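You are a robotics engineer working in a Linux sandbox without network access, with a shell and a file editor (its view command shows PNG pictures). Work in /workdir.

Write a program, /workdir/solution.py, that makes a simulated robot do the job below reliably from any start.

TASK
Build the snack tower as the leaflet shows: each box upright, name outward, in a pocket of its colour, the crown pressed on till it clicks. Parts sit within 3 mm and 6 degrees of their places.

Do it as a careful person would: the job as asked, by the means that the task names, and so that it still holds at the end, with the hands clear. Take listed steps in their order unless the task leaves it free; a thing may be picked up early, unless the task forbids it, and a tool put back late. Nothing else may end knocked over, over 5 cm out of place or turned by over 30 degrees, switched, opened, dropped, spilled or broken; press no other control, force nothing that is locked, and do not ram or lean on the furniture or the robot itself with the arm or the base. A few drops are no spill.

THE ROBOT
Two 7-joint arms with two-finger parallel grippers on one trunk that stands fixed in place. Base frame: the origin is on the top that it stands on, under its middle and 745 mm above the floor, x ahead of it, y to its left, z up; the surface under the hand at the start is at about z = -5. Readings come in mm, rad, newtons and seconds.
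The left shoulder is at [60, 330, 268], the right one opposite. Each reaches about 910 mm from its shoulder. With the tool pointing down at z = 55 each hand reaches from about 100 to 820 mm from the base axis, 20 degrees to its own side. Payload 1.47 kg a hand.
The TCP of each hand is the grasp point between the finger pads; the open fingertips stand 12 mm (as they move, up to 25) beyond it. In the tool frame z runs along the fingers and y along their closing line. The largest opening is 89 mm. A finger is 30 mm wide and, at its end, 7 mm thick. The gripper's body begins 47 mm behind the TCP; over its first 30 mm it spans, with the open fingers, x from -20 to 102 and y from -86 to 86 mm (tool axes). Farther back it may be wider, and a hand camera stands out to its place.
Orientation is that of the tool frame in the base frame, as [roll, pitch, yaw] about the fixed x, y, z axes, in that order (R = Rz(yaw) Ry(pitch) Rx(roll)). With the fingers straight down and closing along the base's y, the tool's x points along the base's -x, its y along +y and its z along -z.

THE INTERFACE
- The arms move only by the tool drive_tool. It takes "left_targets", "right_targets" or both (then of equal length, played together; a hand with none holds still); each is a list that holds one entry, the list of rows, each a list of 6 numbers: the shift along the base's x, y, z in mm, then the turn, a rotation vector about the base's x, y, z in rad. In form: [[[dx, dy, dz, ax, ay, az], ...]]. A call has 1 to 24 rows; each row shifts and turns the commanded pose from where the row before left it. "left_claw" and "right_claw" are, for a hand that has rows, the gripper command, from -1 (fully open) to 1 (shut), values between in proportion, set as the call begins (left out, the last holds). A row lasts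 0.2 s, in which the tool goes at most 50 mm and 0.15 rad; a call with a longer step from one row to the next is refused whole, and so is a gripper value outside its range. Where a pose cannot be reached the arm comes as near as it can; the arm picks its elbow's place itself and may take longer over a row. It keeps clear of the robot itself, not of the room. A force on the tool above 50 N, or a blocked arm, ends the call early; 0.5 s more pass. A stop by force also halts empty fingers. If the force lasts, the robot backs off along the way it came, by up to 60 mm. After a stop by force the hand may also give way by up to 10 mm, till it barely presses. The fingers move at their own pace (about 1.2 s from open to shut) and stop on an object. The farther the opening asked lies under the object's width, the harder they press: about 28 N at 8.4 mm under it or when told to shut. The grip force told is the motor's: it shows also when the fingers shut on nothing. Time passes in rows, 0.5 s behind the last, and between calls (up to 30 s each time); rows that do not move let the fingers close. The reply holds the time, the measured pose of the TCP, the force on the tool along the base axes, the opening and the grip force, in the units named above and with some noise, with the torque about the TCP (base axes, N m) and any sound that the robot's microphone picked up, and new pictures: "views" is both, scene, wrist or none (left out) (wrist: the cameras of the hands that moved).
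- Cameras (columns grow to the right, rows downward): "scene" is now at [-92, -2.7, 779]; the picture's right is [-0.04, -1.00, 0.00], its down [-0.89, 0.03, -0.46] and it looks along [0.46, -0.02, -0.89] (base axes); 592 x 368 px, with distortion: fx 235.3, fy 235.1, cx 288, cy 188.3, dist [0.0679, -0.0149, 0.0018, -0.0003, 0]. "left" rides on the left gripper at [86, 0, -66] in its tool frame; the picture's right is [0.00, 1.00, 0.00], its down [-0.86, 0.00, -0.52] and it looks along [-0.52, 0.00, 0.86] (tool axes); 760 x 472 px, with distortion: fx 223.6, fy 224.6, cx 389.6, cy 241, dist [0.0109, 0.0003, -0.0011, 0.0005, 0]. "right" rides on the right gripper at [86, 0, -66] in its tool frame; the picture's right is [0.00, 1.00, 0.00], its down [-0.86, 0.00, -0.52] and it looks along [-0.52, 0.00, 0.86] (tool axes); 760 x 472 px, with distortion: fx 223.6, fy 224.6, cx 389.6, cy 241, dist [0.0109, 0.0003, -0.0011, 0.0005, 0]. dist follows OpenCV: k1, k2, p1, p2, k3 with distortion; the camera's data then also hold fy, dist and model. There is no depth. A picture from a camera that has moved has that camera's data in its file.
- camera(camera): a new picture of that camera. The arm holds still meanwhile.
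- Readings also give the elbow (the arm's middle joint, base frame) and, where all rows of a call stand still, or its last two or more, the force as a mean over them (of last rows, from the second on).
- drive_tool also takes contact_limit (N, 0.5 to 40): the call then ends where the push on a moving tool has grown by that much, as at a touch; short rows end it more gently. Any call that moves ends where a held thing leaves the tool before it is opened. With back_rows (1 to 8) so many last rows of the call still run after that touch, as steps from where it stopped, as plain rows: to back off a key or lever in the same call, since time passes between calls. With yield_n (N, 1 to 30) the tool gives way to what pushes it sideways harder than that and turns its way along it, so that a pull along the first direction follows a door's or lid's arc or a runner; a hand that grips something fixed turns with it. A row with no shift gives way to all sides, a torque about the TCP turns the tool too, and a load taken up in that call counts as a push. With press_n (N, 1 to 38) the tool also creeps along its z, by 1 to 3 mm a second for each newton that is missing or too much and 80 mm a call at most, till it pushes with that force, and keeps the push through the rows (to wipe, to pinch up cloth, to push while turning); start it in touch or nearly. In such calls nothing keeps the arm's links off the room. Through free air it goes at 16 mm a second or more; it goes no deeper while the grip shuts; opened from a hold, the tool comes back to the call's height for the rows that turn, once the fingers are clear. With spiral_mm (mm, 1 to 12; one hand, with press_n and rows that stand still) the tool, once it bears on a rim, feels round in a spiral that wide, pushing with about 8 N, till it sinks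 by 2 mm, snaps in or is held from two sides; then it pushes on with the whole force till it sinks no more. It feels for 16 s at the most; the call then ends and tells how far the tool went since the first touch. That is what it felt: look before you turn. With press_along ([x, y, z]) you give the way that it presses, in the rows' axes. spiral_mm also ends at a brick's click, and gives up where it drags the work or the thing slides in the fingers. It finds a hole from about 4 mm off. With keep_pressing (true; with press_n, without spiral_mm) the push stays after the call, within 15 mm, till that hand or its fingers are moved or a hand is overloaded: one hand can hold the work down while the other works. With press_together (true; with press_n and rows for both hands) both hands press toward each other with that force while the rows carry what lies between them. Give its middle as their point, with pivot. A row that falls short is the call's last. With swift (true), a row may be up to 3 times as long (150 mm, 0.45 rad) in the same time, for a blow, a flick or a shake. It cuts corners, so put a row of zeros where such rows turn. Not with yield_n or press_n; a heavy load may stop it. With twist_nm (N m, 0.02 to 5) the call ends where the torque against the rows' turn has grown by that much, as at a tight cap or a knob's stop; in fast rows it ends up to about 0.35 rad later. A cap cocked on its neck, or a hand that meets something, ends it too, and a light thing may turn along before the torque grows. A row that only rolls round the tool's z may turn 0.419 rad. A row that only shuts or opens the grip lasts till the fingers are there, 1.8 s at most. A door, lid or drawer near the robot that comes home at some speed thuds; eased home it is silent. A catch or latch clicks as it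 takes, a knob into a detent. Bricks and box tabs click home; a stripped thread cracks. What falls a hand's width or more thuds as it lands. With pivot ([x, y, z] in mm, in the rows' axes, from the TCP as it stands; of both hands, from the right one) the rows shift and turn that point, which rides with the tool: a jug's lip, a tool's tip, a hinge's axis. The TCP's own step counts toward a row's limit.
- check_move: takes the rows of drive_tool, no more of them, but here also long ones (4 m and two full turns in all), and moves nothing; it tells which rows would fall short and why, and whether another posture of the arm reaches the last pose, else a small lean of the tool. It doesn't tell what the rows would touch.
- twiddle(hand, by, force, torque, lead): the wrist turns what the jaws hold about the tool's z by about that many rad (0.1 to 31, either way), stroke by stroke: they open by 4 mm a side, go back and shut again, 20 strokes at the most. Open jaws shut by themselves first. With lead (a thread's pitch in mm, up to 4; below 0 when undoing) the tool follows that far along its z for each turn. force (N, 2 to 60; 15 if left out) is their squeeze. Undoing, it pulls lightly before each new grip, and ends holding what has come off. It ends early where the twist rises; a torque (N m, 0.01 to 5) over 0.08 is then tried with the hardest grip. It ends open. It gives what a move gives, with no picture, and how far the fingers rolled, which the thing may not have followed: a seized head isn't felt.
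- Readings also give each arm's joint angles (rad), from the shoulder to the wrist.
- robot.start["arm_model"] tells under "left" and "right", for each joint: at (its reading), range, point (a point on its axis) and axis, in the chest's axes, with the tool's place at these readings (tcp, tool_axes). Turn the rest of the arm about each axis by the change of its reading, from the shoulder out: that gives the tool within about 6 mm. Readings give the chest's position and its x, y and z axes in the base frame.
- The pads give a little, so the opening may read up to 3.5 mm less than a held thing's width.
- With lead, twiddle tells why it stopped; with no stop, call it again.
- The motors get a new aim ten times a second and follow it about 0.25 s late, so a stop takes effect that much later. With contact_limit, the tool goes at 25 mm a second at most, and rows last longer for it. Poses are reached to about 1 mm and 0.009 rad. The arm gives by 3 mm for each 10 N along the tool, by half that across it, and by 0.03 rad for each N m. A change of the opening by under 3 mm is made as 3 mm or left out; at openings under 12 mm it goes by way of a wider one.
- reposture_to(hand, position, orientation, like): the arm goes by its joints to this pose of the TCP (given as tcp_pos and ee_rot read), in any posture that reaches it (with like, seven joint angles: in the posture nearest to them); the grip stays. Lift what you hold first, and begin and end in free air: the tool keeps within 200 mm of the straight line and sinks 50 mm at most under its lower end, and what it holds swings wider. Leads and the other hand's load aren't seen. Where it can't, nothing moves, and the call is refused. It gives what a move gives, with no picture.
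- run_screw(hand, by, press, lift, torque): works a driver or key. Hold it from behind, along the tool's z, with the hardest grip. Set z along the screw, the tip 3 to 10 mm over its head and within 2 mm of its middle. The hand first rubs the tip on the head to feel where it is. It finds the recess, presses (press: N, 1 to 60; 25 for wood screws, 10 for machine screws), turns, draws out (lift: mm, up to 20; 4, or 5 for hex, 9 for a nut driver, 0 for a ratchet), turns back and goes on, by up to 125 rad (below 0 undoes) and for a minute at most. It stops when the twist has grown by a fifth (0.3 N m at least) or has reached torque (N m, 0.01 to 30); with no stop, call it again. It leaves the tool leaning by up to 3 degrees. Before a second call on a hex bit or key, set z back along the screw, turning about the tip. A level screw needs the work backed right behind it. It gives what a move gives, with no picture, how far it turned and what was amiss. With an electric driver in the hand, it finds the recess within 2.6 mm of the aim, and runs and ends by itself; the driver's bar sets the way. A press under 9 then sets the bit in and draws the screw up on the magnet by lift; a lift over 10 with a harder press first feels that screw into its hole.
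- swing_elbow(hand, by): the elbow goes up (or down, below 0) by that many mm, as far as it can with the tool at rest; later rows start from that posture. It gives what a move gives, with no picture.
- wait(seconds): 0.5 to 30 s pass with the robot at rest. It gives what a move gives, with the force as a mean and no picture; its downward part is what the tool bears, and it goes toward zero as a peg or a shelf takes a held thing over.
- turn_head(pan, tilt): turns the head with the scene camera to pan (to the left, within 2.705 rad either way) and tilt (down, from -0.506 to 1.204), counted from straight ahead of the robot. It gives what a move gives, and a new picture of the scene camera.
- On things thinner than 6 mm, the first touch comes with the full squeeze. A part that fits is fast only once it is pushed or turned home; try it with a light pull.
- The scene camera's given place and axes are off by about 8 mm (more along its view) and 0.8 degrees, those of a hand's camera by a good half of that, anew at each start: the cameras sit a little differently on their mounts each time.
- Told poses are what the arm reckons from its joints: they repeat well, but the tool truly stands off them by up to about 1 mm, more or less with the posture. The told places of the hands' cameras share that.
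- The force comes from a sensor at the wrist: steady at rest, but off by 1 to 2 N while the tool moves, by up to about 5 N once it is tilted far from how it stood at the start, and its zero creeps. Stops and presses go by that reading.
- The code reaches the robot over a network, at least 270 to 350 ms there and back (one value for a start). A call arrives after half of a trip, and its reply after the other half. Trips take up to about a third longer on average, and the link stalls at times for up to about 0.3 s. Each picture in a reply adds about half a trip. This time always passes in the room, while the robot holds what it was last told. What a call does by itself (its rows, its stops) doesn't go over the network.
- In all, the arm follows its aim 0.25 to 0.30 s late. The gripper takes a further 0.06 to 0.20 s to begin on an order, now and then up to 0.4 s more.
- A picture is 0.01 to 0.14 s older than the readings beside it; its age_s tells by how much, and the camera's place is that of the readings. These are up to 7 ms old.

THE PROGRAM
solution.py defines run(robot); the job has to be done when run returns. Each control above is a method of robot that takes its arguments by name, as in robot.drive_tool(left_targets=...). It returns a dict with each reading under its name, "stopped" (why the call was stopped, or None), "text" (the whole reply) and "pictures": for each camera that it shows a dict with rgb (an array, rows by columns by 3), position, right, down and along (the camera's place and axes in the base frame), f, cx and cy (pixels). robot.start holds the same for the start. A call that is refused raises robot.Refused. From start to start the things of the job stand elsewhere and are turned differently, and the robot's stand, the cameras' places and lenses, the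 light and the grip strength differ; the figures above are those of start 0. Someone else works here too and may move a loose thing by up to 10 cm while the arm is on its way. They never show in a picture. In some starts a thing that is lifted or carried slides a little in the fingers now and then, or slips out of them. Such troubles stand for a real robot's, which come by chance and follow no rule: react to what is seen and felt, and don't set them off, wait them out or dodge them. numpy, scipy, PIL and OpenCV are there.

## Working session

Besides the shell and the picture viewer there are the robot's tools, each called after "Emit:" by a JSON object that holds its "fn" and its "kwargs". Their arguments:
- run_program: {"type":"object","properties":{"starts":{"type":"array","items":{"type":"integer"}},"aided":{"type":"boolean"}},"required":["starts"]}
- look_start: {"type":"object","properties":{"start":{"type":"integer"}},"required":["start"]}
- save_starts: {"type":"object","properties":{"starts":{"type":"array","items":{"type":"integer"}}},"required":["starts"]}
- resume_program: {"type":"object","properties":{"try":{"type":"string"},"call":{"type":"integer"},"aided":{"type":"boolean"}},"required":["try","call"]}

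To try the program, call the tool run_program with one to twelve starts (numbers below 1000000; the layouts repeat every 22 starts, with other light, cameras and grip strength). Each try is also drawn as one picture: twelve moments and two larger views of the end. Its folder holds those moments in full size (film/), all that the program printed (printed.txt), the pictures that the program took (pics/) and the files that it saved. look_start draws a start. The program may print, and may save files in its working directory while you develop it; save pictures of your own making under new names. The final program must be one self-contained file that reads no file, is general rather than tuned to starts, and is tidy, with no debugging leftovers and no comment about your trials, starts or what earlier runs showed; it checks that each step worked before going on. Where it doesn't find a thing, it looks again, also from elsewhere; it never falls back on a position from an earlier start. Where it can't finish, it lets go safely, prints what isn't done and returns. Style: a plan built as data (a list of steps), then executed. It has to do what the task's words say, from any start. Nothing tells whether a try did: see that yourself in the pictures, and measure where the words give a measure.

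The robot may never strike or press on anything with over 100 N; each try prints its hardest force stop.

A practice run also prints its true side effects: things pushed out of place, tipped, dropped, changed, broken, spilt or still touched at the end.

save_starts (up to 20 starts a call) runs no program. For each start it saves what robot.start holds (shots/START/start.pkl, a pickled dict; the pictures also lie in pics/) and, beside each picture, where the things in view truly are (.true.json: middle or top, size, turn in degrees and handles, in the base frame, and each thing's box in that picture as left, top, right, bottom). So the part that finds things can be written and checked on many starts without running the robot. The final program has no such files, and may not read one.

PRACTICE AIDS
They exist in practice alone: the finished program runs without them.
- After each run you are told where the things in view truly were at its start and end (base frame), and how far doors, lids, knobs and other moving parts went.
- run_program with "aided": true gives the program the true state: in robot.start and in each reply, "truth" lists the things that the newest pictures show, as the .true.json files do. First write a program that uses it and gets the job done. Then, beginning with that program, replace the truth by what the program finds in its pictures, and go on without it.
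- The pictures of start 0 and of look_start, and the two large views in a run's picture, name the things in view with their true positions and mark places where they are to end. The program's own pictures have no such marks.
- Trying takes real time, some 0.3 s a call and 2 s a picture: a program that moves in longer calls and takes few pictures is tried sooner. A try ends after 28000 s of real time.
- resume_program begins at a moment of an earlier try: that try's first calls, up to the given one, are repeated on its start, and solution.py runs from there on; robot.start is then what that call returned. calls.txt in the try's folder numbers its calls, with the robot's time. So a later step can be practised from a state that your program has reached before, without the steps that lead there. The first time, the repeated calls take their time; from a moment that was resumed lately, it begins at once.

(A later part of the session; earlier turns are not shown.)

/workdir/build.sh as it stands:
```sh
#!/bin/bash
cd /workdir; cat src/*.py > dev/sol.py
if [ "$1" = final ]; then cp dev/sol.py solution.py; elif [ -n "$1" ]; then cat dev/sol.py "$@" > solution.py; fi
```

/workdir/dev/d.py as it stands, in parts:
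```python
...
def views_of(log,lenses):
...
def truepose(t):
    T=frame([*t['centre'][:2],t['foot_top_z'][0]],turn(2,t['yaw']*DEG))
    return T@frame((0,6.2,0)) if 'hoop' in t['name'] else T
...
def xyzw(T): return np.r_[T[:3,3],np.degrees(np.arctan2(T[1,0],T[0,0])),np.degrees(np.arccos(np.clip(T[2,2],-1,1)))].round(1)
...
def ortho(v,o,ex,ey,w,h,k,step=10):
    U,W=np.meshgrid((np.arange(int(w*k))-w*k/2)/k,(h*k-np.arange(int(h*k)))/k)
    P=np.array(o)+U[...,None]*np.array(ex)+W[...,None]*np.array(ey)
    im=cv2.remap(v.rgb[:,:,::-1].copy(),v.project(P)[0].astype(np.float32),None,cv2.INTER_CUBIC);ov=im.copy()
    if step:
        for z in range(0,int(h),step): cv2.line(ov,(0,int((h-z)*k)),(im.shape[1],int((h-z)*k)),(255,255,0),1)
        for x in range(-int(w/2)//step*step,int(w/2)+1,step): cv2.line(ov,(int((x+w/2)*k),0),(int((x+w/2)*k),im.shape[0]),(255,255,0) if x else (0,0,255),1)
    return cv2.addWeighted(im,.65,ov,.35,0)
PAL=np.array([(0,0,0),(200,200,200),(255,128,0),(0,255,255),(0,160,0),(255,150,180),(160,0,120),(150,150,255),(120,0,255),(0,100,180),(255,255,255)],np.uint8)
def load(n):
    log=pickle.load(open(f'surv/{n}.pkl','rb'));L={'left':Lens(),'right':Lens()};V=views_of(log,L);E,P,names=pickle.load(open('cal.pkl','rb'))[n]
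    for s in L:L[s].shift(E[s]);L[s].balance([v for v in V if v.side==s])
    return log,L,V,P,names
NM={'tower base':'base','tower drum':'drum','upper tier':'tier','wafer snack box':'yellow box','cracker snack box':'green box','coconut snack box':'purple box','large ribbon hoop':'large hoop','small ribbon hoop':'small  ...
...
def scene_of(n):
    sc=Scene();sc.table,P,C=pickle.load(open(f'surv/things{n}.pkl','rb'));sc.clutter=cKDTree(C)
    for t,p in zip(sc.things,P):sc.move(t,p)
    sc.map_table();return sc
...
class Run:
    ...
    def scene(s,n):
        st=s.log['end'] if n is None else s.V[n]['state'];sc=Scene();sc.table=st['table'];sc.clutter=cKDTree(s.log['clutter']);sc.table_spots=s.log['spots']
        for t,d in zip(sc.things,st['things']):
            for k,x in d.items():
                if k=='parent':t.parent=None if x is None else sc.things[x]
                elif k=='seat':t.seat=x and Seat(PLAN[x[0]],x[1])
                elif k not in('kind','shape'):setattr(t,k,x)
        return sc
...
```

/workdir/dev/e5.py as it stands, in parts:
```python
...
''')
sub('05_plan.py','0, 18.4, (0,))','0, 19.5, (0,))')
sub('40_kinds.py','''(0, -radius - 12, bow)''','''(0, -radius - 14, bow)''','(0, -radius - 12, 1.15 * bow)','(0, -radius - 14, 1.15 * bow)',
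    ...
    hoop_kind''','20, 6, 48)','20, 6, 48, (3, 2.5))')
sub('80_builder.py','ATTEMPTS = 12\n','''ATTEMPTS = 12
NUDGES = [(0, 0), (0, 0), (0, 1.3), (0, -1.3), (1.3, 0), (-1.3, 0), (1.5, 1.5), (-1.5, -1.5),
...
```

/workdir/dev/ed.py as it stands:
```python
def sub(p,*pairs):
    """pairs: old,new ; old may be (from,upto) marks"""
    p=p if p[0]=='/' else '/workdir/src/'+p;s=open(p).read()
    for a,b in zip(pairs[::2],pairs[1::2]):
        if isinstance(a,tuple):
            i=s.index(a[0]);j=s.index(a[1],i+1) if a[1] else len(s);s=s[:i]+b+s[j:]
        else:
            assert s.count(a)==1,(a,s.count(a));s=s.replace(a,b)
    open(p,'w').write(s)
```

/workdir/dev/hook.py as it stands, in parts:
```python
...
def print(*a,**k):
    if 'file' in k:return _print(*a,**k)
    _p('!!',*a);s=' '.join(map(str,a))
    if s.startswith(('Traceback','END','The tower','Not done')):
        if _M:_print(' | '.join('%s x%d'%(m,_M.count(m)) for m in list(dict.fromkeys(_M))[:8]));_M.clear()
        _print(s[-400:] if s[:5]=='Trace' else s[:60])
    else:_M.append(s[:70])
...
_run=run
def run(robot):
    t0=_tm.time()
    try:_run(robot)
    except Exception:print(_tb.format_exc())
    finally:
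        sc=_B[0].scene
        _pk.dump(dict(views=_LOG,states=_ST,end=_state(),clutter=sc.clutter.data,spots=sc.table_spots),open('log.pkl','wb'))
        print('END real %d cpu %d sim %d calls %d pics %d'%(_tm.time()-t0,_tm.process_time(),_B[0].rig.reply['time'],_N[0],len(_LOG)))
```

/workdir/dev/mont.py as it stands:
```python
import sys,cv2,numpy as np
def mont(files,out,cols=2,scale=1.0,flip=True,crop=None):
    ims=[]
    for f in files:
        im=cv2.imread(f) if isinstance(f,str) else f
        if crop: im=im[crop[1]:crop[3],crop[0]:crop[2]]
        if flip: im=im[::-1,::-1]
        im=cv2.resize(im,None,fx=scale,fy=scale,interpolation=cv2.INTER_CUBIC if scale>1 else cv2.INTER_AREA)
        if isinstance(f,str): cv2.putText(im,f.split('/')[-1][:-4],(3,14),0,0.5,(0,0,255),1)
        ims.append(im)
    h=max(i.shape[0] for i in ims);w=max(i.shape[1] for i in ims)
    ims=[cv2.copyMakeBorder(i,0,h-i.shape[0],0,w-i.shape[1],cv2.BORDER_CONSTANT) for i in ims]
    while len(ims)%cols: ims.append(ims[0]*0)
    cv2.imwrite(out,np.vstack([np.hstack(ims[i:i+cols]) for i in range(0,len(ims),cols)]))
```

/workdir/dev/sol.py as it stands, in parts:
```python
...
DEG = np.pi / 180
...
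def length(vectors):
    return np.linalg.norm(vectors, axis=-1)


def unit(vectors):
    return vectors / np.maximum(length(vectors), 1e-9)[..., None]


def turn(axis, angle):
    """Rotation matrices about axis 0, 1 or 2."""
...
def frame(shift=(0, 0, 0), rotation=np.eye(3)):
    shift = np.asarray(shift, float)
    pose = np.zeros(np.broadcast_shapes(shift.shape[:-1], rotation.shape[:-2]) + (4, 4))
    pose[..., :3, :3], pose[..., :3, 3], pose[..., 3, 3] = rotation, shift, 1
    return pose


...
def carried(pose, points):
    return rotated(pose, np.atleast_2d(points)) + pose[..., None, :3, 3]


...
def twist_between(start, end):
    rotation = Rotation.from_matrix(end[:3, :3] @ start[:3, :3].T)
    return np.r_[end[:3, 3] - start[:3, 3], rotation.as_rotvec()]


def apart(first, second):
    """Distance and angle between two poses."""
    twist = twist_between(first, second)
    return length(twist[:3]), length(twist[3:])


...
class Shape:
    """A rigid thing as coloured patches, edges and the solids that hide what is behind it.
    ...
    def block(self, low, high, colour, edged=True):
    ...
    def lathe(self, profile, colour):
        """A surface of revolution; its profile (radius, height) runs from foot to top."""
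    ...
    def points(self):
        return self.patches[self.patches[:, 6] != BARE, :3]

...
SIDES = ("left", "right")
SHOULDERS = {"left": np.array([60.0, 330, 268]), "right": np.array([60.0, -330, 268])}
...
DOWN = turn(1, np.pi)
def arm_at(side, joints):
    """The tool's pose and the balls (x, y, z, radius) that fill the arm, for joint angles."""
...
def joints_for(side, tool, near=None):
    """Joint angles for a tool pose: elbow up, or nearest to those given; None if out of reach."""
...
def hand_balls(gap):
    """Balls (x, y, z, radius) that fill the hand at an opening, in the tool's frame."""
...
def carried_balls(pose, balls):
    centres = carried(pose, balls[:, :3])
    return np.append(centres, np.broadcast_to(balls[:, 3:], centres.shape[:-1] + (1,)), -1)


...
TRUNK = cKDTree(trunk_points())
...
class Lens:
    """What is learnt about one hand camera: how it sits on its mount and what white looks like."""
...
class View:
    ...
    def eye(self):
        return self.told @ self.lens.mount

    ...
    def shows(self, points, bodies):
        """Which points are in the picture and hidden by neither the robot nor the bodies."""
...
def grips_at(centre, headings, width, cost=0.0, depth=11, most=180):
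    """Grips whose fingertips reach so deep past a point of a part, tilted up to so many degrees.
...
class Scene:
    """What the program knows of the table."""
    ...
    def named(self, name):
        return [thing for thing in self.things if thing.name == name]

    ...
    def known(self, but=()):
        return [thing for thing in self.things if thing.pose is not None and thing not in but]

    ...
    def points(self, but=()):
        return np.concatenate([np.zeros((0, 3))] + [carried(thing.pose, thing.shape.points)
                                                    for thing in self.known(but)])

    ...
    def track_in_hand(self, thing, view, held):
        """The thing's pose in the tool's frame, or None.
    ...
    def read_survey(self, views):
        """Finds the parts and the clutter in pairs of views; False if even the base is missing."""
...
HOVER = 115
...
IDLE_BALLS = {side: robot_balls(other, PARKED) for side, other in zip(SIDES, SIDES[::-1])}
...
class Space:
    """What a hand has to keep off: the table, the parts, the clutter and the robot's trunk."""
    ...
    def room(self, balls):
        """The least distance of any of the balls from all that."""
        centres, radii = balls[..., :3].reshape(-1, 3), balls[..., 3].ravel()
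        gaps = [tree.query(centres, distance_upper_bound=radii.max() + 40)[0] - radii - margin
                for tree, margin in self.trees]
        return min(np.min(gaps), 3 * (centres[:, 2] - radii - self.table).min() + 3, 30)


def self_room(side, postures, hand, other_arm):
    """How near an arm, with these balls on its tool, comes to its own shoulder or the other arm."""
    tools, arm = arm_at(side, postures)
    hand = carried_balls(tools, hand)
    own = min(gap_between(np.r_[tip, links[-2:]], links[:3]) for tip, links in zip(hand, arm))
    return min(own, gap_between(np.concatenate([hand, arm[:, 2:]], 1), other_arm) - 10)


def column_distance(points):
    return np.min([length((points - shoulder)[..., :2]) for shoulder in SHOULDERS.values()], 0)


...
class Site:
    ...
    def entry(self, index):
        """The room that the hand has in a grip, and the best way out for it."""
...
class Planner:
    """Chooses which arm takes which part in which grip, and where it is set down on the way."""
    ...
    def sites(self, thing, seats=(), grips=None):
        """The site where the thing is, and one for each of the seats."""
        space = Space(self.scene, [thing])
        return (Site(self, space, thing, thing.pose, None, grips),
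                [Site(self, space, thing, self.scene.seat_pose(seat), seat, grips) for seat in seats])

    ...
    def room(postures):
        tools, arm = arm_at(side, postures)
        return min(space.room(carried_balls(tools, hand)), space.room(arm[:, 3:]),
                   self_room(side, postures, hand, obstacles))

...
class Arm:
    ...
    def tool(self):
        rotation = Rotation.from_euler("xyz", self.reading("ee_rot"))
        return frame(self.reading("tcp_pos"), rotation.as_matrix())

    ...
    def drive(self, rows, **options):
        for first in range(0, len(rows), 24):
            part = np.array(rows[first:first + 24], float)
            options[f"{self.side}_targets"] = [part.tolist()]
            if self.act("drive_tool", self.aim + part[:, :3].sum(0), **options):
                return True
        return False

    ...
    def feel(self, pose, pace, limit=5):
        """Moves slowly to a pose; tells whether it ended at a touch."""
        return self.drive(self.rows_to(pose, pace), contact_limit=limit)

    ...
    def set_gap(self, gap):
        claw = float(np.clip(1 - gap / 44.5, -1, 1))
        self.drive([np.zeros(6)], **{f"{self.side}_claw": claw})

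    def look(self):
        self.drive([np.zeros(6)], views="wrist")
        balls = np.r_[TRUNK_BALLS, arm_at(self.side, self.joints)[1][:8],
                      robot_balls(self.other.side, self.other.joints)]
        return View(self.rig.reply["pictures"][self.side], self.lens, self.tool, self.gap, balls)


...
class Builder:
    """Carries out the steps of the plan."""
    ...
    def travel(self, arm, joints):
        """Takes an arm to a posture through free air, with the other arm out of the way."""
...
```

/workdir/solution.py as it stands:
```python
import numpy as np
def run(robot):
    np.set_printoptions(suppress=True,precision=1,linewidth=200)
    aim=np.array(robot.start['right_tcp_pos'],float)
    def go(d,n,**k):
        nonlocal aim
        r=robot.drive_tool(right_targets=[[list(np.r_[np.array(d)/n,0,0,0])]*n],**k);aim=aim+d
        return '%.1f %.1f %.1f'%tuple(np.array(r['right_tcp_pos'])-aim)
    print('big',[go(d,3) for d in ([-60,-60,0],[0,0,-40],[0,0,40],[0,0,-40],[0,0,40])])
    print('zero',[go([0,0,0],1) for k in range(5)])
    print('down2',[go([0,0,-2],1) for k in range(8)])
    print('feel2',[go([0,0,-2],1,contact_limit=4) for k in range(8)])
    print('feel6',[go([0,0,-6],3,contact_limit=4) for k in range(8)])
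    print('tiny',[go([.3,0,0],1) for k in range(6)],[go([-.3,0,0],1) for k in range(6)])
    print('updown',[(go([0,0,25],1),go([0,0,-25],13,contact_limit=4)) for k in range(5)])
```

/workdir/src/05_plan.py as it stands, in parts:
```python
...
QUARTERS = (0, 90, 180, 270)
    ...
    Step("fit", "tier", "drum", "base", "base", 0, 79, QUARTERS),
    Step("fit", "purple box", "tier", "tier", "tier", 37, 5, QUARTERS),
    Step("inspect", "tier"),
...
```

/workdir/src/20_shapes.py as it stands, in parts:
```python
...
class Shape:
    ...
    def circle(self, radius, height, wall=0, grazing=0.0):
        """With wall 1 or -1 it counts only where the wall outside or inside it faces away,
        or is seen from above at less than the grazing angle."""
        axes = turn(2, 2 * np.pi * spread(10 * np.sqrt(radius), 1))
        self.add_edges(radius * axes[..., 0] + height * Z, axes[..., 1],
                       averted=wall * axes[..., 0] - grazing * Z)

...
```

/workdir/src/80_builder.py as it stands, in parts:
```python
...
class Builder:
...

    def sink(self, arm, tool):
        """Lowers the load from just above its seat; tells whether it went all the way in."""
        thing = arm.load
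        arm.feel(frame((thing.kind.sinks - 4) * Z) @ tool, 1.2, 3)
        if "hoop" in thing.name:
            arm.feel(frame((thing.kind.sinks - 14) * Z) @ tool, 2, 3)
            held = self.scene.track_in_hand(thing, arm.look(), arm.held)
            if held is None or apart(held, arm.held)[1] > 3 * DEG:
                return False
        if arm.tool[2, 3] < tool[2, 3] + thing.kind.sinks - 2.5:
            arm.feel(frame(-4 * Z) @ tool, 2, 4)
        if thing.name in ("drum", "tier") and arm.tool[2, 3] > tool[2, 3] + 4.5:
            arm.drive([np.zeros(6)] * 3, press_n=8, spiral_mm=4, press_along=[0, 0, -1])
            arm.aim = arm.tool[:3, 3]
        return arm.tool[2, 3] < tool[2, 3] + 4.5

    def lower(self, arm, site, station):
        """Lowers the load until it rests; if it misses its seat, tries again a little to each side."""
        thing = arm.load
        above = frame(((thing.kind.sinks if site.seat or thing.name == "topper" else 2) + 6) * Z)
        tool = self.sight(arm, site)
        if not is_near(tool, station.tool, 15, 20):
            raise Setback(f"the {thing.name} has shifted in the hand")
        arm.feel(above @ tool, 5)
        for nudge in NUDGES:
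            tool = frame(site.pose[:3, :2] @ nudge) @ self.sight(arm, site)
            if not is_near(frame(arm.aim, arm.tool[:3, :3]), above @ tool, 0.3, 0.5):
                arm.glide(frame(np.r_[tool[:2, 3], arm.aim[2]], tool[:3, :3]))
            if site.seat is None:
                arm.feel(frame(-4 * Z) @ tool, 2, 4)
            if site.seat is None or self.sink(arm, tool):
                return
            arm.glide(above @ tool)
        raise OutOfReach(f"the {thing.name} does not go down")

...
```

```bash
cd /workdir/dev && cat > e6.py <<'E'
from ed import sub
sub('80_builder.py',('    def sink(self','    def lower'),'''    def sink(self, arm, tool):
        """Lowers the load from just above its seat; tells whether it went all the way in.

        A hoop that catches is not felt, but it is seen to swivel in the fingers.
        """
        thing, home = arm.load, tool[2, 3] + 5.5
        caught = arm.feel(frame((thing.kind.sinks - 5) * Z) @ tool, 1.2, 3)
        if "hoop" in thing.name and not caught:
            arm.feel(frame((thing.kind.sinks - 14) * Z) @ tool, 2, 3)
            held = self.scene.track_in_hand(thing, arm.look(), arm.held)
            caught = held is None or apart(held, arm.held)[1] > 3 * DEG
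        if not caught:
            arm.feel(frame(-4 * Z) @ tool, 2, 4)
        if thing.name in ("drum", "tier") and arm.tool[2, 3] > home:
            arm.drive([np.zeros(6)] * 3, press_n=8, spiral_mm=4, press_along=[0, 0, -1])
            arm.aim = arm.tool[:3, 3]
        return arm.tool[2, 3] < home

''')
sub('05_plan.py','37, 5, QUARTERS','37, 5.7, QUARTERS')
E
python3 e6.py; cat > t10.py <<'E'
from d import *
for n in map(int,sys.argv[1:]):
    log=pickle.load(open(f'surv/{n}.pkl','rb'));L={'left':Lens(),'right':Lens()};V=views_of(log,L);t0=time.time()
    V=[V[i+j+k] for i in (2,6,10,14) for j in (0,1) for k in (0,2)]
    sc=Scene();o=[];sc.read_survey(V)
    for t in log[0]['reply']['truth']:
        if t['name'] not in NM:continue
        th=[x for x in sc.named(NM[t['name']]) if x.pose is not None];m=90 if 'box' not in t['name'] and 'hoop' not in t['name'] else 360
        d,a=min([apart(x.pose,truepose(t)) for x in th]+[(999,0)]);a=abs((a/DEG+m/2)%m-m/2)
        if d>3 or a>4:o.append('BAD %s %d %d'%(t['name'],d,a))
    print(n,' | '.join(o),round(time.time()-t0),[t.name for t in sc.things if t.pose is None],[t.name for t in sc.things if not t.faced],flush=True)
E
cd .. && ./build.sh && cd dev && export OMP_NUM_THREADS=1 && (python3 t10.py 0 1 2 3 4 5 6 7 8 9 10 > /tmp/o1 2>&1 & python3 t10.py 11 12 13 14 15 16 17 18 19 20 21 > /tmp/o2 2>&1; wait; cat /tmp/o1 /tmp/o2)
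```

```text
0  31 [] []
1  34 [] []
2 BAD tower drum 1 4 33 [] []
3  33 [] ['yellow box']
4  29 [] []
5 BAD small ribbon hoop 1 80 31 [] []
6  33 [] []
7  32 [] []
8  36 [] []
9  35 [] []
10  32 [] []
11  33 [] []
12  35 [] []
13  33 [] []
14  31 [] []
15  33 [] []
16  35 [] []
17  33 [] []
18  35 [] []
19  36 [] []
20  36 [] []
21  36 [] []
```

```bash
cd /workdir/dev && export OMP_NUM_THREADS=1 && (python3 p1.py 7 & python3 p1.py 20; wait) && cat > t36.py <<'E'
from d import *
ims=[]
for n,c in ((7,(120,-260)),(20,(120,330))):
    sc=scene_of(n);k=1.5;im=np.full((720,720,3),255,np.uint8);px=lambda P:np.c_[360-(P[:,1]-c[1])*k,360-(P[:,0]-c[0])*k].astype(int)
    for p in px(sc.clutter.data):cv2.circle(im,tuple(map(int,p)),2,(200,120,0),-1)
    for p in px(TRUNK.data[TRUNK.data[:,2]<120]):cv2.circle(im,tuple(map(int,p)),1,(0,0,0),-1)
    for t in sc.known():
        for p,cc in zip(px(carried(t.pose,t.shape.patches[:,:3])),t.shape.patches[:,6].astype(int)):
            if cc<10:cv2.circle(im,tuple(map(int,p)),1,tuple(int(x*.85) for x in PAL[cc]),-1)
        if column_distance(t.pose[:3,3])<200:print(n,t.name,xyzw(t.pose),column_distance(t.pose[:3,3]).round())
    ims.append(im)
mont(ims,'/tmp/a.png',cols=2,flip=False)
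E
python3 t36.py
```

```text
20 10 rllrrrlrllllrrrll 6 FAIL purple box [ 53. 429.]
7 27 rrrllrrrrrrrrlrrrr 5 SHIFT 44 | green b l RELAY c7 w18 g3 lean 15/15 room 13/10 | FAIL yellow box [  40. -251.]
7 base [ 223.8 -393.3   -6.1 -101.5    0. ] 176.0
7 yellow box [  39.7 -251.2   -6.1 -171.5    0. ] 81.0
7 green box [ 122.6 -235.6   -6.1  -59.4    0. ] 113.0
7 crown [  51.1 -435.7   -6.1   43.6    0. ] 106.0
20 yellow box [199.  320.1  -7.4   7.7   0. ] 139.0
20 green box [ -11.8  227.3   -7.4 -165.5    0. ] 125.0
20 green box [180.5 259.3  -7.4 -35.3   0. ] 140.0
20 purple box [ 53.  428.6  -7.4 -66.4   0. ] 99.0
20 purple box [ 39.4 187.9  -7.4 144.9   0. ] 144.0
20 purple box [155.  186.5  -7.4  17.    0. ] 172.0
```

View /tmp/a.png

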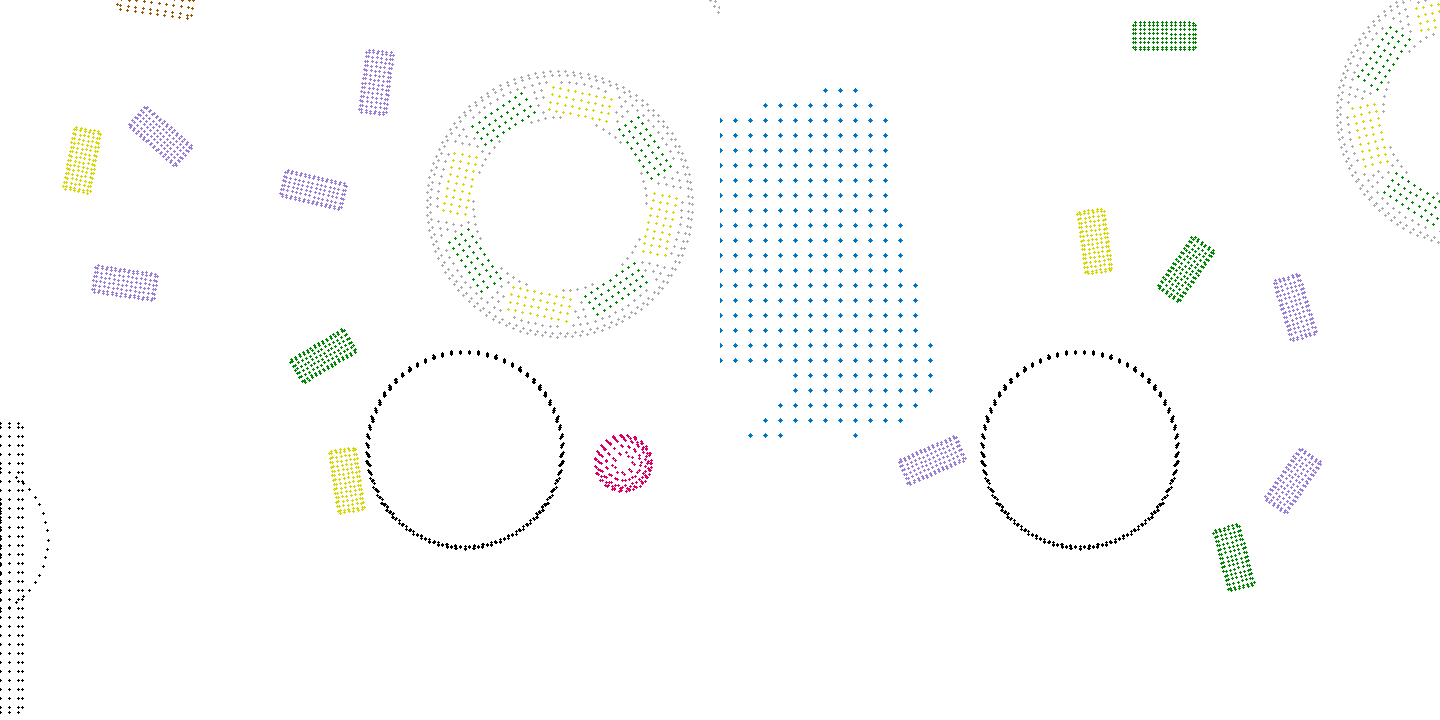

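```bash
cd /workdir/dev && export OMP_NUM_THREADS=1 && cat > t37.py <<'E'
from d import *
ims=[]
for n,c in ((7,(40,-251,30)),(20,(53,429,30))):
    log,L,V,P,names=load(n);c=np.array(c,float);sc=scene_of(n)
    W=[v for v in V if v.shows(c[None]+[0,0,25],[])[0]];W.sort(key=lambda v:length(v.eye[:3,3]-c))
    for v in W[:3:2]:
        w=unit(v.eye[:3,3]-c);ex=unit(np.cross(Z,w));ey=np.cross(w,ex)
        ims.append(ortho(v,c-150*ey,ex,ey,360,360,1.1,0))
    C=sc.clutter.data;C=C[length((C-c)[:,:2])<120];print(n,C[:,2].max() if len(C) else 0)
    t=min(sc.things,key=lambda t:length(t.pose[:3,3]-c));pl=Planner(sc)
    for o in sc.things:
        if o.name=='green box':o.pose=None
    src,_=pl.sites(t)
    rows=[]
    for i,g in enumerate(src.grips):
        if not np.isfinite(src.least_costs[i]):continue
        e=src.entry(i);r0=src.space.room(carried_balls(src.tools[i],hand_balls(round(g.width+6))))
        if r0<=0:continue
        o=[]
        for s in SIDES:
            lo=joints_for(s,src.tools[i])
            if lo is None:o.append('-');continue
            hi=joints_for(s,frame(HOVER*e[1])@src.tools[i],lo)
            ps=np.array([lo,lo if hi is None else hi]);o.append('%s sp%.0f self%.0f/%.0f'%('nohi' if hi is None else 'd%.1f'%abs(hi-lo).max(),src.space.room(arm_at(s,ps)[1][:,3:]),self_room(s,ps[:1],hand_balls(60),IDLE_BALLS[s]),self_room(s,ps[1:],hand_balls(60),IDLE_BALLS[s])))
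        if o!=['-','-']:rows.append('w%d g%d z%s x%s r0 %.0f e%.0f %s'%(g.width,g.cost,src.tools[i][:3,2].round(1),src.tools[i][2,0].round(1),r0,e[0],o))
    print(len(rows));print('\n'.join(rows[::max(1,len(rows)//22)]))
mont(ims,'/tmp/a.png',cols=4,flip=False)
E
python3 t37.py | sed 's/  */ /g'
```

```text
7 0
26
w42 g1 z[ 0.1 -0.9 -0.5] x-0.9 r0 3 e3 ['d0.4 sp-65 self139/67', 'd0.4 sp-46 self110/40']
w42 g1 z[ 0.1 -0.9 -0.5] x0.9 r0 3 e3 ['d0.4 sp-63 self90/62', 'd2.0 sp-46 self11/72']
w42 g1 z[ 0.1 -0.7 -0.7] x-0.7 r0 2 e2 ['d0.5 sp-59 self111/67', 'd0.5 sp-5 self84/40']
w42 g1 z[ 0.1 -0.5 -0.9] x-0.5 r0 1 e0 ['d0.3 sp-36 self83/52', 'd0.5 sp-1 self77/44']
w42 g1 z[ 0. -0.3 -1. ] x0.3 r0 1 e0 ['d0.3 sp-4 self24/-21', '-']
w42 g2 z[ 0.1 -0.9 -0.5] x-0.9 r0 7 e7 ['d0.4 sp-65 self143/71', 'd0.4 sp-51 self114/43']
w42 g2 z[ 0.1 -0.9 -0.5] x0.9 r0 7 e7 ['d0.4 sp-66 self95/67', 'd2.0 sp-51 self15/78']
w42 g2 z[ 0.1 -0.7 -0.7] x-0.7 r0 6 e6 ['d0.6 sp-60 self115/71', 'd0.5 sp-10 self88/44']
w42 g2 z[ 0.1 -0.7 -0.7] x0.7 r0 0 e0 ['d0.5 sp-62 self64/34', 'd0.5 sp-10 self70/44']
w42 g2 z[ 0.1 -0.5 -0.9] x-0.5 r0 6 e6 ['d0.3 sp-38 self87/56', 'd0.5 sp1 self60/25']
w42 g4 z[ 0.1 -0.9 -0.5] x0.9 r0 4 e3 ['d0.4 sp-60 self102/68', 'd1.9 sp-46 self37/75']
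w42 g4 z[ 0.1 -0.7 -0.7] x-0.7 r0 2 e0 ['d0.4 sp-64 self123/80', 'd0.5 sp-5 self99/46']
w42 g4 z[ 0.1 -0.5 -0.9] x-0.5 r0 2 e2 ['d0.5 sp-40 self95/110', 'd0.3 sp-1 self97/114']
w42 g4 z[ 0. -0.3 -1. ] x0.3 r0 1 e0 ['d0.3 sp-7 self42/-22', '-']
w42 g5 z[ 0.1 -0.9 -0.5] x0.9 r0 8 e7 ['d0.4 sp-63 self106/73', 'd1.9 sp-51 self40/81']
w42 g5 z[ 0.1 -0.7 -0.7] x-0.7 r0 7 e6 ['d0.5 sp-64 self127/85', 'd0.5 sp-10 self102/50']
w42 g5 z[ 0.1 -0.7 -0.7] x0.7 r0 0 e0 ['d0.4 sp-66 self76/41', 'd0.6 sp-10 self14/-46']
w42 g5 z[ 0.1 -0.5 -0.9] x-0.5 r0 7 e6 ['d0.3 sp-42 self99/58', 'd0.6 sp-1 self50/-6']
w42 g6 z[ 0.1 -0.9 -0.5] x0.9 r0 4 e3 ['d0.4 sp-62 self112/69', 'd1.9 sp-46 self56/79']
w42 g6 z[ 0.1 -0.7 -0.7] x-0.7 r0 2 e0 ['d0.4 sp-65 self134/83', 'd0.5 sp-6 self111/49']
w42 g6 z[ 0.1 -0.5 -0.9] x-0.5 r0 2 e2 ['d0.4 sp-42 self105/113', 'd0.4 sp-3 self43/26']
w42 g6 z[ 0. -0.3 -1. ] x0.3 r0 1 e0 ['d0.3 sp-8 self57/-19', '-']
w42 g7 z[ 0.1 -0.9 -0.5] x0.9 r0 7 e7 ['d0.4 sp-62 self116/74', 'nohi sp-50 self59/59']
w42 g7 z[ 0.1 -0.7 -0.7] x-0.7 r0 2 e2 ['d0.4 sp-64 self138/88', 'd0.5 sp-10 self115/54']
w42 g7 z[ 0.1 -0.7 -0.7] x0.7 r0 0 e0 ['d0.3 sp-64 self87/42', 'd2.2 sp-10 self30/34']
w42 g7 z[ 0.1 -0.5 -0.9] x-0.5 r0 7 e6 ['d0.3 sp-44 self109/60', 'd0.6 sp1 self53/-8']
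20 120.0
0
```

View /tmp/a.png

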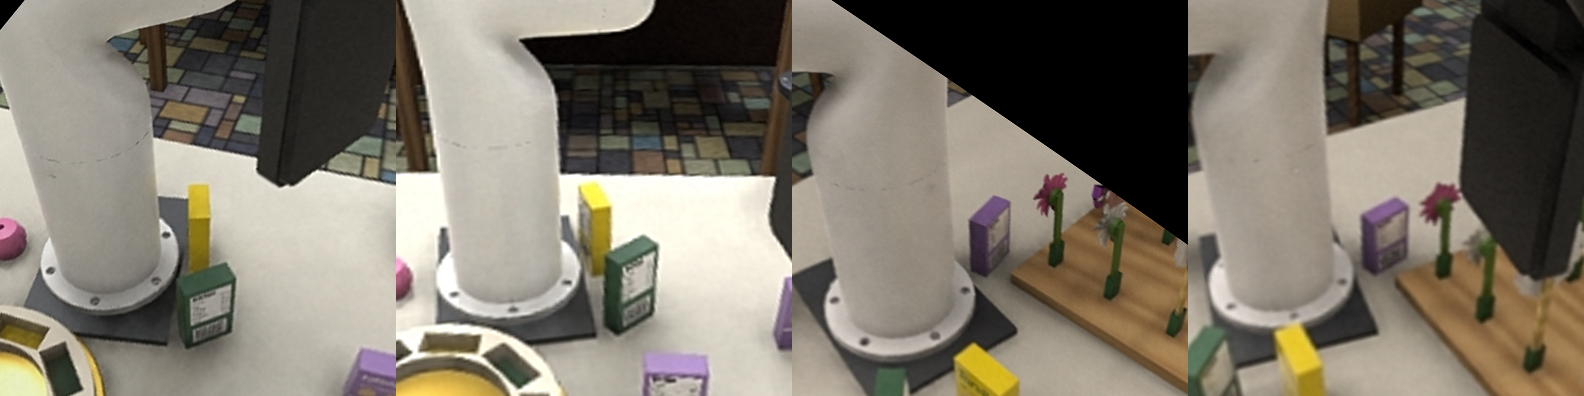

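```bash
cd /workdir && grep -h -o "row[^|]\{0,40\}would fall short.\{0,330\}" -r runs/*/printed.txt runs/*/trace.txt | sed 's/[0-9.-]\+/N/g' | sort | uniq -c | sort -rn | head -8; cat dev/ex.py | head -50; ls runs | head -40 | tr '\n' ' '
```

```text
import numpy as np, pickle
from scipy.spatial.transform import Rotation as Ro
def down(yaw=0.0,pitch=0.0):
    # yaw: direction in which the camera looks; pitch: fingers swing forward
    return Ro.from_euler('z',yaw,degrees=True)*Ro.from_euler('y',-pitch,degrees=True)*Ro.from_euler('xyz',[np.pi,0,np.pi])
class Arm:
    def __init__(s,robot,side):
        s.r=robot;s.side=side;s.last=robot.start;s.sync()
    def sync(s):
        s.p=np.array(s.last[s.side+'_tcp_pos']);s.R=Ro.from_euler('xyz',s.last[s.side+'_ee_rot'])
    def go(s,p=None,R=None,claw=None,step=45,views=None,still=0,**kw):
        p=s.p if p is None else np.array(p,float);R=s.R if R is None else R
        d=p-s.p;w=(R*s.R.inv()).as_rotvec()
        n=max(1,int(np.ceil(max(np.linalg.norm(d)/step,np.linalg.norm(w)/0.14))))
        rows=[list(np.r_[d/n,w/n])]*n+[[0]*6]*still
        while rows:
            a={s.side+'_targets':[[[float(v) for v in r] for r in rows[:24]]]};rows=rows[24:]
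            if claw is not None:a[s.side+'_claw']=claw
            if views and not rows:a['views']=views
            s.last=s.r.drive_tool(**a,**kw)
            if s.last['stopped']:
                print('STOP',s.last['stopped']);s.sync();return s.last
        s.p,s.R=p,R
        e=np.array(s.last[s.side+'_tcp_pos'])-p
        pass
        if np.linalg.norm(e)>4:print(s.last['text']);s.sync()
        return s.last
    def camat(s,c,R,**kw):
        return s.go(np.array(c)-R.apply([86,0,-66]),R,**kw)
    def pic(s):
        return s.r.camera(camera=s.side)
class Chain:
    def __init__(s,m,chest):
        s.at=np.array(m['at']);s.lo,s.hi=np.array(m['range']).T
        s.pt=np.array(m['point'])+chest;s.ax=np.array(m['axis']);s.ax/=np.linalg.norm(s.ax,axis=1,keepdims=True)
        s.tcp=np.array(m['tcp'])+chest;s.R=Ro.from_matrix(np.array(m['tool_axes']).T).as_matrix()
    def fk(s,q):
        Rs=Ro.from_rotvec(s.ax*(q-s.at)[:,None]).as_matrix();R=np.eye(3);t=np.zeros(3);P=[];A=[]
        for i in range(7):
            P.append(R@s.pt[i]+t);A.append(R@s.ax[i]);R=R@Rs[i];t=P[-1]-R@s.pt[i]
        return R@s.tcp+t,R@s.R,np.array(P),np.array(A)
    def ik(s,p,R,q):
        q=np.array(q,float)
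        for i in range(100):
            a,B,P,A=s.fk(q);e=np.r_[(p-a)/300,Ro.from_matrix(R@B.T).as_rotvec()]
            if abs(e).max()<1e-4:return q
            J=np.c_[np.cross(A,a-P)/300,A].T
            d=J.T@np.linalg.solve(J@J.T+1e-3*np.eye(6),e);q=np.clip(q+d*min(1,.3/abs(d).max()),s.lo+.02,s.hi-.02)
        print('ik fail');return q
def rep(a,p,R,seed):
003_start3 004_start0 005_start0 006_start7 007_start7 008_start0 009_start0 010_start7 011_start0 011_start1 011_start10 011_start11 011_start2 011_start3 011_start4 011_start5 011_start6 011_start8 011_start9 012_start12 012_start13 012_start14 012_start15 012_start16 012_start17 012_start18 012_start19 012_start20 012_start21 013_start0 014_start0 015_start0 016_start0 016_start1 016_start2 016_start3 016_start5 016_start6 017_start0 018_start0 
```

```bash
cd /workdir && grep -h "fall short" -r runs/*/printed.txt | cut -c1-420 | awk 'NR%7==1' | head -8; sed -n 50,70p dev/ex.py; cut -c1-200 runs/006_start7/printed.txt | head -30
```

```text
60 20 right hand would fall short: row 9, 10, 11, 12, 13, 14, 15, 16, 17, 18 (row 9: the arm would meet the robot's body; short by 4.0 mm and 0.0 rad; no clear posture reaches the last pose from here)
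-90 80 right hand would fall short: row 12, 13, 14, 15, 16, 17, 18 (row 12: joint 2, 4 at its end (1 is at the shoulder); short by 5.0 mm and 0.0 rad; no clear posture reaches the last pose from here; it does with the tool turned by [0.0, 0.524, 0.0] rad about the base axes)
-60 80 right hand would fall short: row 15, 16, 17, 18 (row 15: the arm would meet the robot's body; short by 9.0 mm and 0.0 rad; no clear posture reaches the last pose from here)
90 160 right hand would fall short: row 5, 10, 11, 12, 13, 14, 15, 16, 17, 18 (row 5: the arm would meet the robot's body; short by 9.0 mm and 0.0 rad; no clear posture reaches the last pose from here)
fit yellow box: left hand would fall short: row 2, 3, 4 (row 2: the arm would meet the robot's body; short by 8.0 mm and 0.0 rad; no clear posture reaches the last pose from here)
def rep(a,p,R,seed):
    q=a.ch.ik(np.array(p,float),R.as_matrix(),seed);return repq(a,q)
def repq(a,q):
    q=np.array(q,float);p,R,_,_=a.ch.fk(q)
    r=a.r.reposture_to(hand=a.side,position=p.tolist(),orientation=Ro.from_matrix(R).as_euler('xyz').tolist(),like=q.tolist())
    a.last=r;a.sync();print('rep',a.side,'t',r['time'],'dq',(np.array(r[a.side+'_joint angles'])-q).round(2),'dp',(a.p-p).round(1),p.round());return r
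def setup(robot):
    L=Arm(robot,'left');R=Arm(robot,'right')
    for a in (L,R):a.ch=Chain(robot.start['arm_model'][a.side],np.array(robot.start['chest position']))
    return L,R
cl=lambda g:1-g/44.5
def tell(tag,r,s='left'):print('##',tag,r['time'],r[s+'_tcp_pos'],r[s+'_ft_force'],r[s+'_finger_gap'],r[s+'_grasp_force'],[l[:200] for l in r['text'].split('\n') if not l.startswith(('left_','right_','chest','head','time','left joints','right joints'))],[k for k in r if 'ound' in k or 'ear' in k])
right at [ 400. -330.  300.] err [-0.4 -0.5  0.3] rot [-0.11 -0.21 -0.1 ] t 3.1 F [0.0, -0.3, -0.1] gap 88.8 q [0.976, -0.698, -0.723, 2.264, -0.445, 1.45, -1.129]
60 20 right hand would fall short: row 9, 10, 11, 12, 13, 14, 15, 16, 17, 18 (row 9: the arm would meet the robot's body; short by 4.0 mm and 0.0 rad; no clear posture reaches the last pose from here)
60 80 right hand would fall short: row 12, 13, 14, 15, 16, 17, 18 (row 12: joint 2, 4 at its end (1 is at the shoulder); short by 4.0 mm and 0.0 rad; no clear posture reaches the last pose from here)
60 160 right hand would fall short: row 13, 14, 15, 16, 17, 18 (row 13: the arm would meet the robot's body; short by 10.0 mm and 0.0 rad; no clear posture reaches the last pose from here)
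0 20 right hand would fall short: row 10, 11, 12, 13, 14, 15, 16, 17, 18 (row 10: joint 4 at its end (1 is at the shoulder); short by 10.0 mm and 0.0 rad; no clear posture reaches the last pose from h
0 80 right hand would fall short: row 12, 13, 14, 15, 16, 17, 18 (row 12: joint 4 at its end (1 is at the shoulder); short by 10.0 mm and 0.0 rad; no clear posture reaches the last pose from here)
0 160 right hand would fall short: row 13, 14, 15, 16, 17, 18 (row 13: the arm would meet the robot's body; short by 10.0 mm and 0.0 rad; no clear posture reaches the last pose from here)
-90 20 right hand would fall short: row 10, 11, 12, 13, 14, 15, 16, 17, 18 (row 10: joint 4 at its end (1 is at the shoulder); short by 10.0 mm and 0.0 rad; no clear posture reaches the last pose from
-90 80 right hand would fall short: row 12, 13, 14, 15, 16, 17, 18 (row 12: joint 2, 4 at its end (1 is at the shoulder); short by 5.0 mm and 0.0 rad; no clear posture reaches the last pose from here;
-90 160 right hand would fall short: row 15, 16, 17, 18 (row 15: the arm would meet the robot's body; short by 12.0 mm and 0.0 rad; no clear posture reaches the last pose from here; it does with the t
-180 20 right hand would fall short: row 10, 11, 12, 13, 14, 15, 16, 17, 18 (row 10: joint 4 at its end (1 is at the shoulder); short by 10.0 mm and 0.0 rad; no clear posture reaches the last pose fro
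-180 80 right hand would fall short: row 12, 13, 14, 15, 16, 17, 18 (row 12: joint 4 at its end (1 is at the shoulder); short by 10.0 mm and 0.0 rad; no clear posture reaches the last pose from here)
-180 160 right hand would fall short: row 13, 14, 15, 16, 17, 18 (row 13: the arm would meet the robot's body; short by 8.0 mm and 0.0 rad; no clear posture reaches the last pose from here)
{'stopped': None, 'text': "right hand would fall short: row 13, 14, 15, 16, 17, 18 (row 13: the arm would meet the robot's body; short by 8.0 mm and 0.0 rad; no clear posture reaches the last pose fro
time: 12.8
left_tcp_pos: [454.0, -89.1, 294.9]
left_ee_rot: [3.142, 0.0, 3.141]
left_ft_force: [0.0, 0.0, 0.0]
left_moment: [0.0, 0.01, 0.0]
left_finger_gap: 88.8
left_grasp_force: 0.1
left_joint angles: [0.67, 0.349, 0.187, 1.403, -0.065, 1.395, -2.285]
left_elbow: [170.9, 230.1, 526.1]
right_tcp_pos: [400.4, -329.7, 299.7]
right_ee_rot: [3.14, -0.002, 1.569]
right_ft_force: [0.1, 0.0, -0.1]
right_moment: [0.0, 0.01, 0.01]
right_finger_gap: 88.8
right_grasp_force: 0.0
right_joint angles: [-1.007, 0.084, 1.072, 1.785, 3.068, -1.316, 1.655]
```

```bash
cd /workdir/dev && export OMP_NUM_THREADS=1 && cat > t38.py <<'E'
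from d import *
import sol
column, stand = Shape(pitch=6), Shape(pitch=6)
column.lathe([(64, 0), (64, 12), (50,14),(50,140),(62, 200),(62,320)], ANY)
stand.lathe([(48, 0), (48, 90)], ANY);stand.block((-112, -31, 86), (74, 31, 104), ANY);stand.block((-38, -14, 108), (22, 14, 800), ANY)
pts = stand.patches[:, :3] - 0.17 * np.maximum(stand.patches[:, 2:3] - 108, 0) * X
T2=cKDTree(np.concatenate([pts] + [column.patches[:, :3] + s * (1, 1, 0) for s in SHOULDERS.values()]))
OUT={}
for n,c,side in ((7,(40,-251,0),'right'),(20,(53,429,0),'left')):
    sc=scene_of(n);t=min(sc.things,key=lambda t:length(t.pose[:3,3]-c));h=t.shape.points[:,2].max()
    for o in sc.things:
        if o.name=='green box':o.pose=None
    sp=Space(sc,[t]);C=sc.clutter.data.copy();C[:,2]=sc.table+(C[:,2]-sc.table)/1.25;sp.trees[1]=(cKDTree(C),0);sp.trees[2]=(T2,0)
    rows=[]
    for skew in (0,-20,20,-40,40):
      for level in (h-6,h-20,h/2-5,12):
        for a in (0,-1,1):
          for w,ctr,hd in ((18,(15*a,0,level),0),(42,(0,5*a,level),90)):
            for g in grips_at(ctr,[hd+skew],w,0,5,75):
                tool=t.pose@g.tool;gap=round(w+6+abs(skew)*(.6 if w==18 else .15));r=sp.room(carried_balls(tool,hand_balls(gap)))
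                if r<2:continue
                q=joints_for(side,tool)
                if q is None:continue
                ra=sp.room(arm_at(side,q)[1][3:]);sr=self_room(side,q[None],hand_balls(60),IDLE_BALLS[side])
                if ra<0 or sr<0:continue
                rows.append(dict(tool=tool,q=q,w=w,skew=skew,level=level,a=a,r=r,ra=ra,sr=sr,gap=gap))
    import collections
    print(n,len(rows),collections.Counter((x['w'],x['skew']) for x in rows))
    OUT[n]=(side,rows)
    for x in [x for x in rows if x['skew']==0][::6]:print(x['w'],round(x['level']),x['a'],x['tool'][:3,2].round(1),x['tool'][2,0].round(1),'r%.0f ra%.0f sr%.0f R%.0f z%.0f'%(x['r'],x['ra'],x['sr'],column_distance(x['tool'][:3,3]),x['tool'][2,3]))
pickle.dump(OUT,open('/tmp/cands.pkl','wb'))
E
python3 t38.py | sed 's/  */ /g'
```

```text
7 344 Counter({(42, 40): 48, (18, -40): 46, (18, -20): 39, (42, -20): 39, (18, 0): 37, (18, 40): 31, (18, 20): 30, (42, 20): 30, (42, -40): 29, (42, 0): 15})
18 69 0 [ 0.7 0.1 -0.7] -0.7 r2 ra6 sr61 R84 z77
18 69 -1 [-0.9 -0.1 -0.5] -0.9 r7 ra30 sr62 R84 z73
18 69 1 [ 0.9 0.1 -0.5] 0.9 r12 ra30 sr7 R91 z73
18 55 0 [ 0.9 0.1 -0.5] 0.9 r7 ra30 sr78 R85 z59
18 55 -1 [ 1. 0.1 -0.3] 1.0 r3 ra30 sr101 R82 z54
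18 55 1 [ 0.9 0.1 -0.5] -0.9 r12 ra30 sr109 R91 z59
18 32 0 [ 0.9 0.1 -0.5] 0.9 r3 ra30 sr99 R85 z37
18 32 1 [ 0.5 0.1 -0.9] -0.5 r3 ra19 sr88 R88 z44
42 32 1 [ 0.1 -0.7 -0.7] 0.7 r6 ra2 sr14 R90 z40
20 161 Counter({(18, 40): 46, (18, 20): 41, (42, -40): 38, (42, -20): 23, (18, 0): 8, (42, 0): 3, (42, 20): 2})
42 56 0 [-0.5 -0.2 -0.9] 0.5 r3 ra6 sr82 R102 z65
42 56 -1 [-0.5 -0.2 -0.9] 0.5 r4 ra6 sr75 R100 z65
```

```bash
cd /workdir/dev && python3 - <<'E'
import pickle,numpy as np
O=pickle.load(open('/tmp/cands.pkl','rb'))
D={n:(s,[(np.round(x['tool'][:3],4).tolist(),np.round(x['q'],2).tolist(),x['gap']) for x in rows]) for n,(s,rows) in O.items()}
open('/tmp/x.py','w').write('D='+repr(D)+'''
def run(robot):
    b=Builder(robot);n=7 if any(abs(t['centre'][0]-40)<5 and abs(t['centre'][1]+251)<5 for t in robot.start['truth']) else 20
    side,rows=D[n];arm=b.rig.arms[side];out={}
    sg=1 if side=='left' else -1
    q=joints_for(side,frame((330,sg*330+150,330),turn(2,np.pi*1.15)@DOWN));b.travel(arm,q)
    for gap in sorted({r[2] for r in rows}):
        arm.set_gap(gap)
        for i,(T,q,g) in enumerate(rows):
            if g!=gap:continue
            T=np.r_[T,[[0,0,0,1]]];H=frame(unit((T[:3,3]-SHOULDERS[side])*(1,1,0))*60+60*Z)@T
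            R=[twist_between(arm.tool,H).tolist(),twist_between(H,T).tolist()]
            out[i]=robot.check_move(**{side+'_targets':[R]})['text'].split('\\n')[0]
    _pk.dump(out,open('out.pkl','wb'))
''')
E
cd .. && ./build.sh dev/hook.py /tmp/x.py
```

```text
(no output)
```

Emit:
{"fn": "run_program", "kwargs": {"starts": [7,20], "aided": true}}

```text
start 7: the program ran to its end; ended at 125 s after 352 calls; force stops 0; side effects: none; picture: runs/021_start7/film.png
truly, at the start (base frame, mm): tower base middle [225.0, -392.0, 8.0], turned -102.0 degrees; tower drum middle [404.0, -271.0, 41.0], turned -134.0 degrees; upper tier middle [387.0, -548.0, 34.0], turned -108.0 degrees; wafer snack box middle [41.0, -250.0, 31.0], turned -172.0 degrees; cracker snack box middle [497.0, -58.0, 31.0], turned 51.0 degrees; wafer snack box middle [440.0, -161.0, 31.0], turned -116.0 degrees; cracker snack box middle [403.0, -355.0, 31.0], turned 83.0 degrees; wafer snack box middle [402.0, -437.0, 31.0], turned 43.0 degrees; cracker snack box middle [505.0, -125.0, 31.0], turned 86.0 degrees; wafer snack box middle [254.0, -74.0, 31.0], turned 170.0 degrees; cracker snack box middle [124.0, -235.0, 31.0], turned -60.0 degrees; coconut snack box middle [306.0, -270.0, 24.0], turned 173.0 degrees; coconut snack box middle [234.0, -228.0, 24.0], turned -103.0 degrees; coconut snack box middle [270.0, -126.0, 24.0], turned -131.0 degrees; coconut snack box middle [172.0, -102.0, 24.0], turned 82.0 degrees; small ribbon hoop middle [348.0, -720.0, 8.0], turned -74.0 degrees
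truly, at the end (base frame, mm): tower base middle [225.0, -392.0, 8.0], turned -102.0 degrees; tower drum middle [404.0, -271.0, 41.0], turned -134.0 degrees; upper tier middle [387.0, -548.0, 34.0], turned -108.0 degrees; wafer snack box middle [41.0, -250.0, 31.0], turned -172.0 degrees; cracker snack box middle [497.0, -58.0, 31.0], turned 51.0 degrees; wafer snack box middle [440.0, -161.0, 31.0], turned -116.0 degrees; cracker snack box middle [403.0, -355.0, 31.0], turned 83.0 degrees; wafer snack box middle [402.0, -437.0, 31.0], turned 43.0 degrees; cracker snack box middle [505.0, -125.0, 31.0], turned 86.0 degrees; wafer snack box middle [254.0, -74.0, 31.0], turned 170.0 degrees; cracker snack box middle [124.0, -235.0, 31.0], turned -60.0 degrees; coconut snack box middle [306.0, -270.0, 24.0], turned 173.0 degrees; coconut snack box middle [234.0, -228.0, 24.0], turned -103.0 degrees; coconut snack box middle [270.0, -126.0, 24.0], turned -131.0 degrees; coconut snack box middle [172.0, -102.0, 24.0], turned 82.0 degrees; large ribbon hoop middle [92.0, -612.0, 12.0], turned -111.0 degrees

start 20: the program ran to its end; ended at 70 s after 169 calls; force stops 0; side effects: none; picture: runs/021_start20/film.png
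truly, at the start (base frame, mm): tower base middle [285.0, 70.0, 9.0], turned -78.0 degrees; tower drum middle [445.0, 207.0, 41.0], turned -144.0 degrees; upper tier middle [494.0, -120.0, 34.0], turned -78.0 degrees; wafer snack box middle [120.0, -22.0, 31.0], turned 59.0 degrees; cracker snack box middle [182.0, 259.0, 31.0], turned -35.0 degrees; wafer snack box middle [200.0, 319.0, 31.0], turned 9.0 degrees; cracker snack box middle [-10.0, 227.0, 31.0], turned -164.0 degrees; wafer snack box middle [439.0, 8.0, 31.0], turned -179.0 degrees; cracker snack box middle [469.0, 113.0, 31.0], turned -72.0 degrees; wafer snack box middle [91.0, 54.0, 31.0], turned 4.0 degrees; cracker snack box middle [337.0, 273.0, 31.0], turned -91.0 degrees; coconut snack box middle [41.0, 188.0, 24.0], turned 143.0 degrees; coconut snack box middle [156.0, 187.0, 24.0], turned 17.0 degrees; coconut snack box middle [432.0, 61.0, 24.0], turned 117.0 degrees; large ribbon hoop middle [236.0, -186.0, 12.0], turned -16.0 degrees; small ribbon hoop middle [538.0, -258.0, 8.0], turned -74.0 degrees
truly, at the end (base frame, mm): tower base middle [285.0, 70.0, 9.0], turned -78.0 degrees; tower drum middle [445.0, 207.0, 41.0], turned -144.0 degrees; upper tier middle [494.0, -120.0, 34.0], turned -78.0 degrees; wafer snack box middle [120.0, -22.0, 31.0], turned 59.0 degrees; cracker snack box middle [182.0, 259.0, 31.0], turned -35.0 degrees; wafer snack box middle [200.0, 319.0, 31.0], turned 9.0 degrees; cracker snack box middle [-10.0, 227.0, 31.0], turned -164.0 degrees; wafer snack box middle [439.0, 8.0, 31.0], turned -179.0 degrees; cracker snack box middle [469.0, 113.0, 31.0], turned -72.0 degrees; wafer snack box middle [91.0, 54.0, 31.0], turned 4.0 degrees; cracker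 snack box middle [337.0, 273.0, 31.0], turned -91.0 degrees; coconut snack box middle [55.0, 427.0, 24.0], turned -68.0 degrees; coconut snack box middle [41.0, 188.0, 24.0], turned 143.0 degrees; coconut snack box middle [156.0, 187.0, 24.0], turned 17.0 degrees; coconut snack box middle [432.0, 61.0, 24.0], turned 117.0 degrees; large ribbon hoop middle [236.0, -186.0, 12.0], turned -16.0 degrees
```

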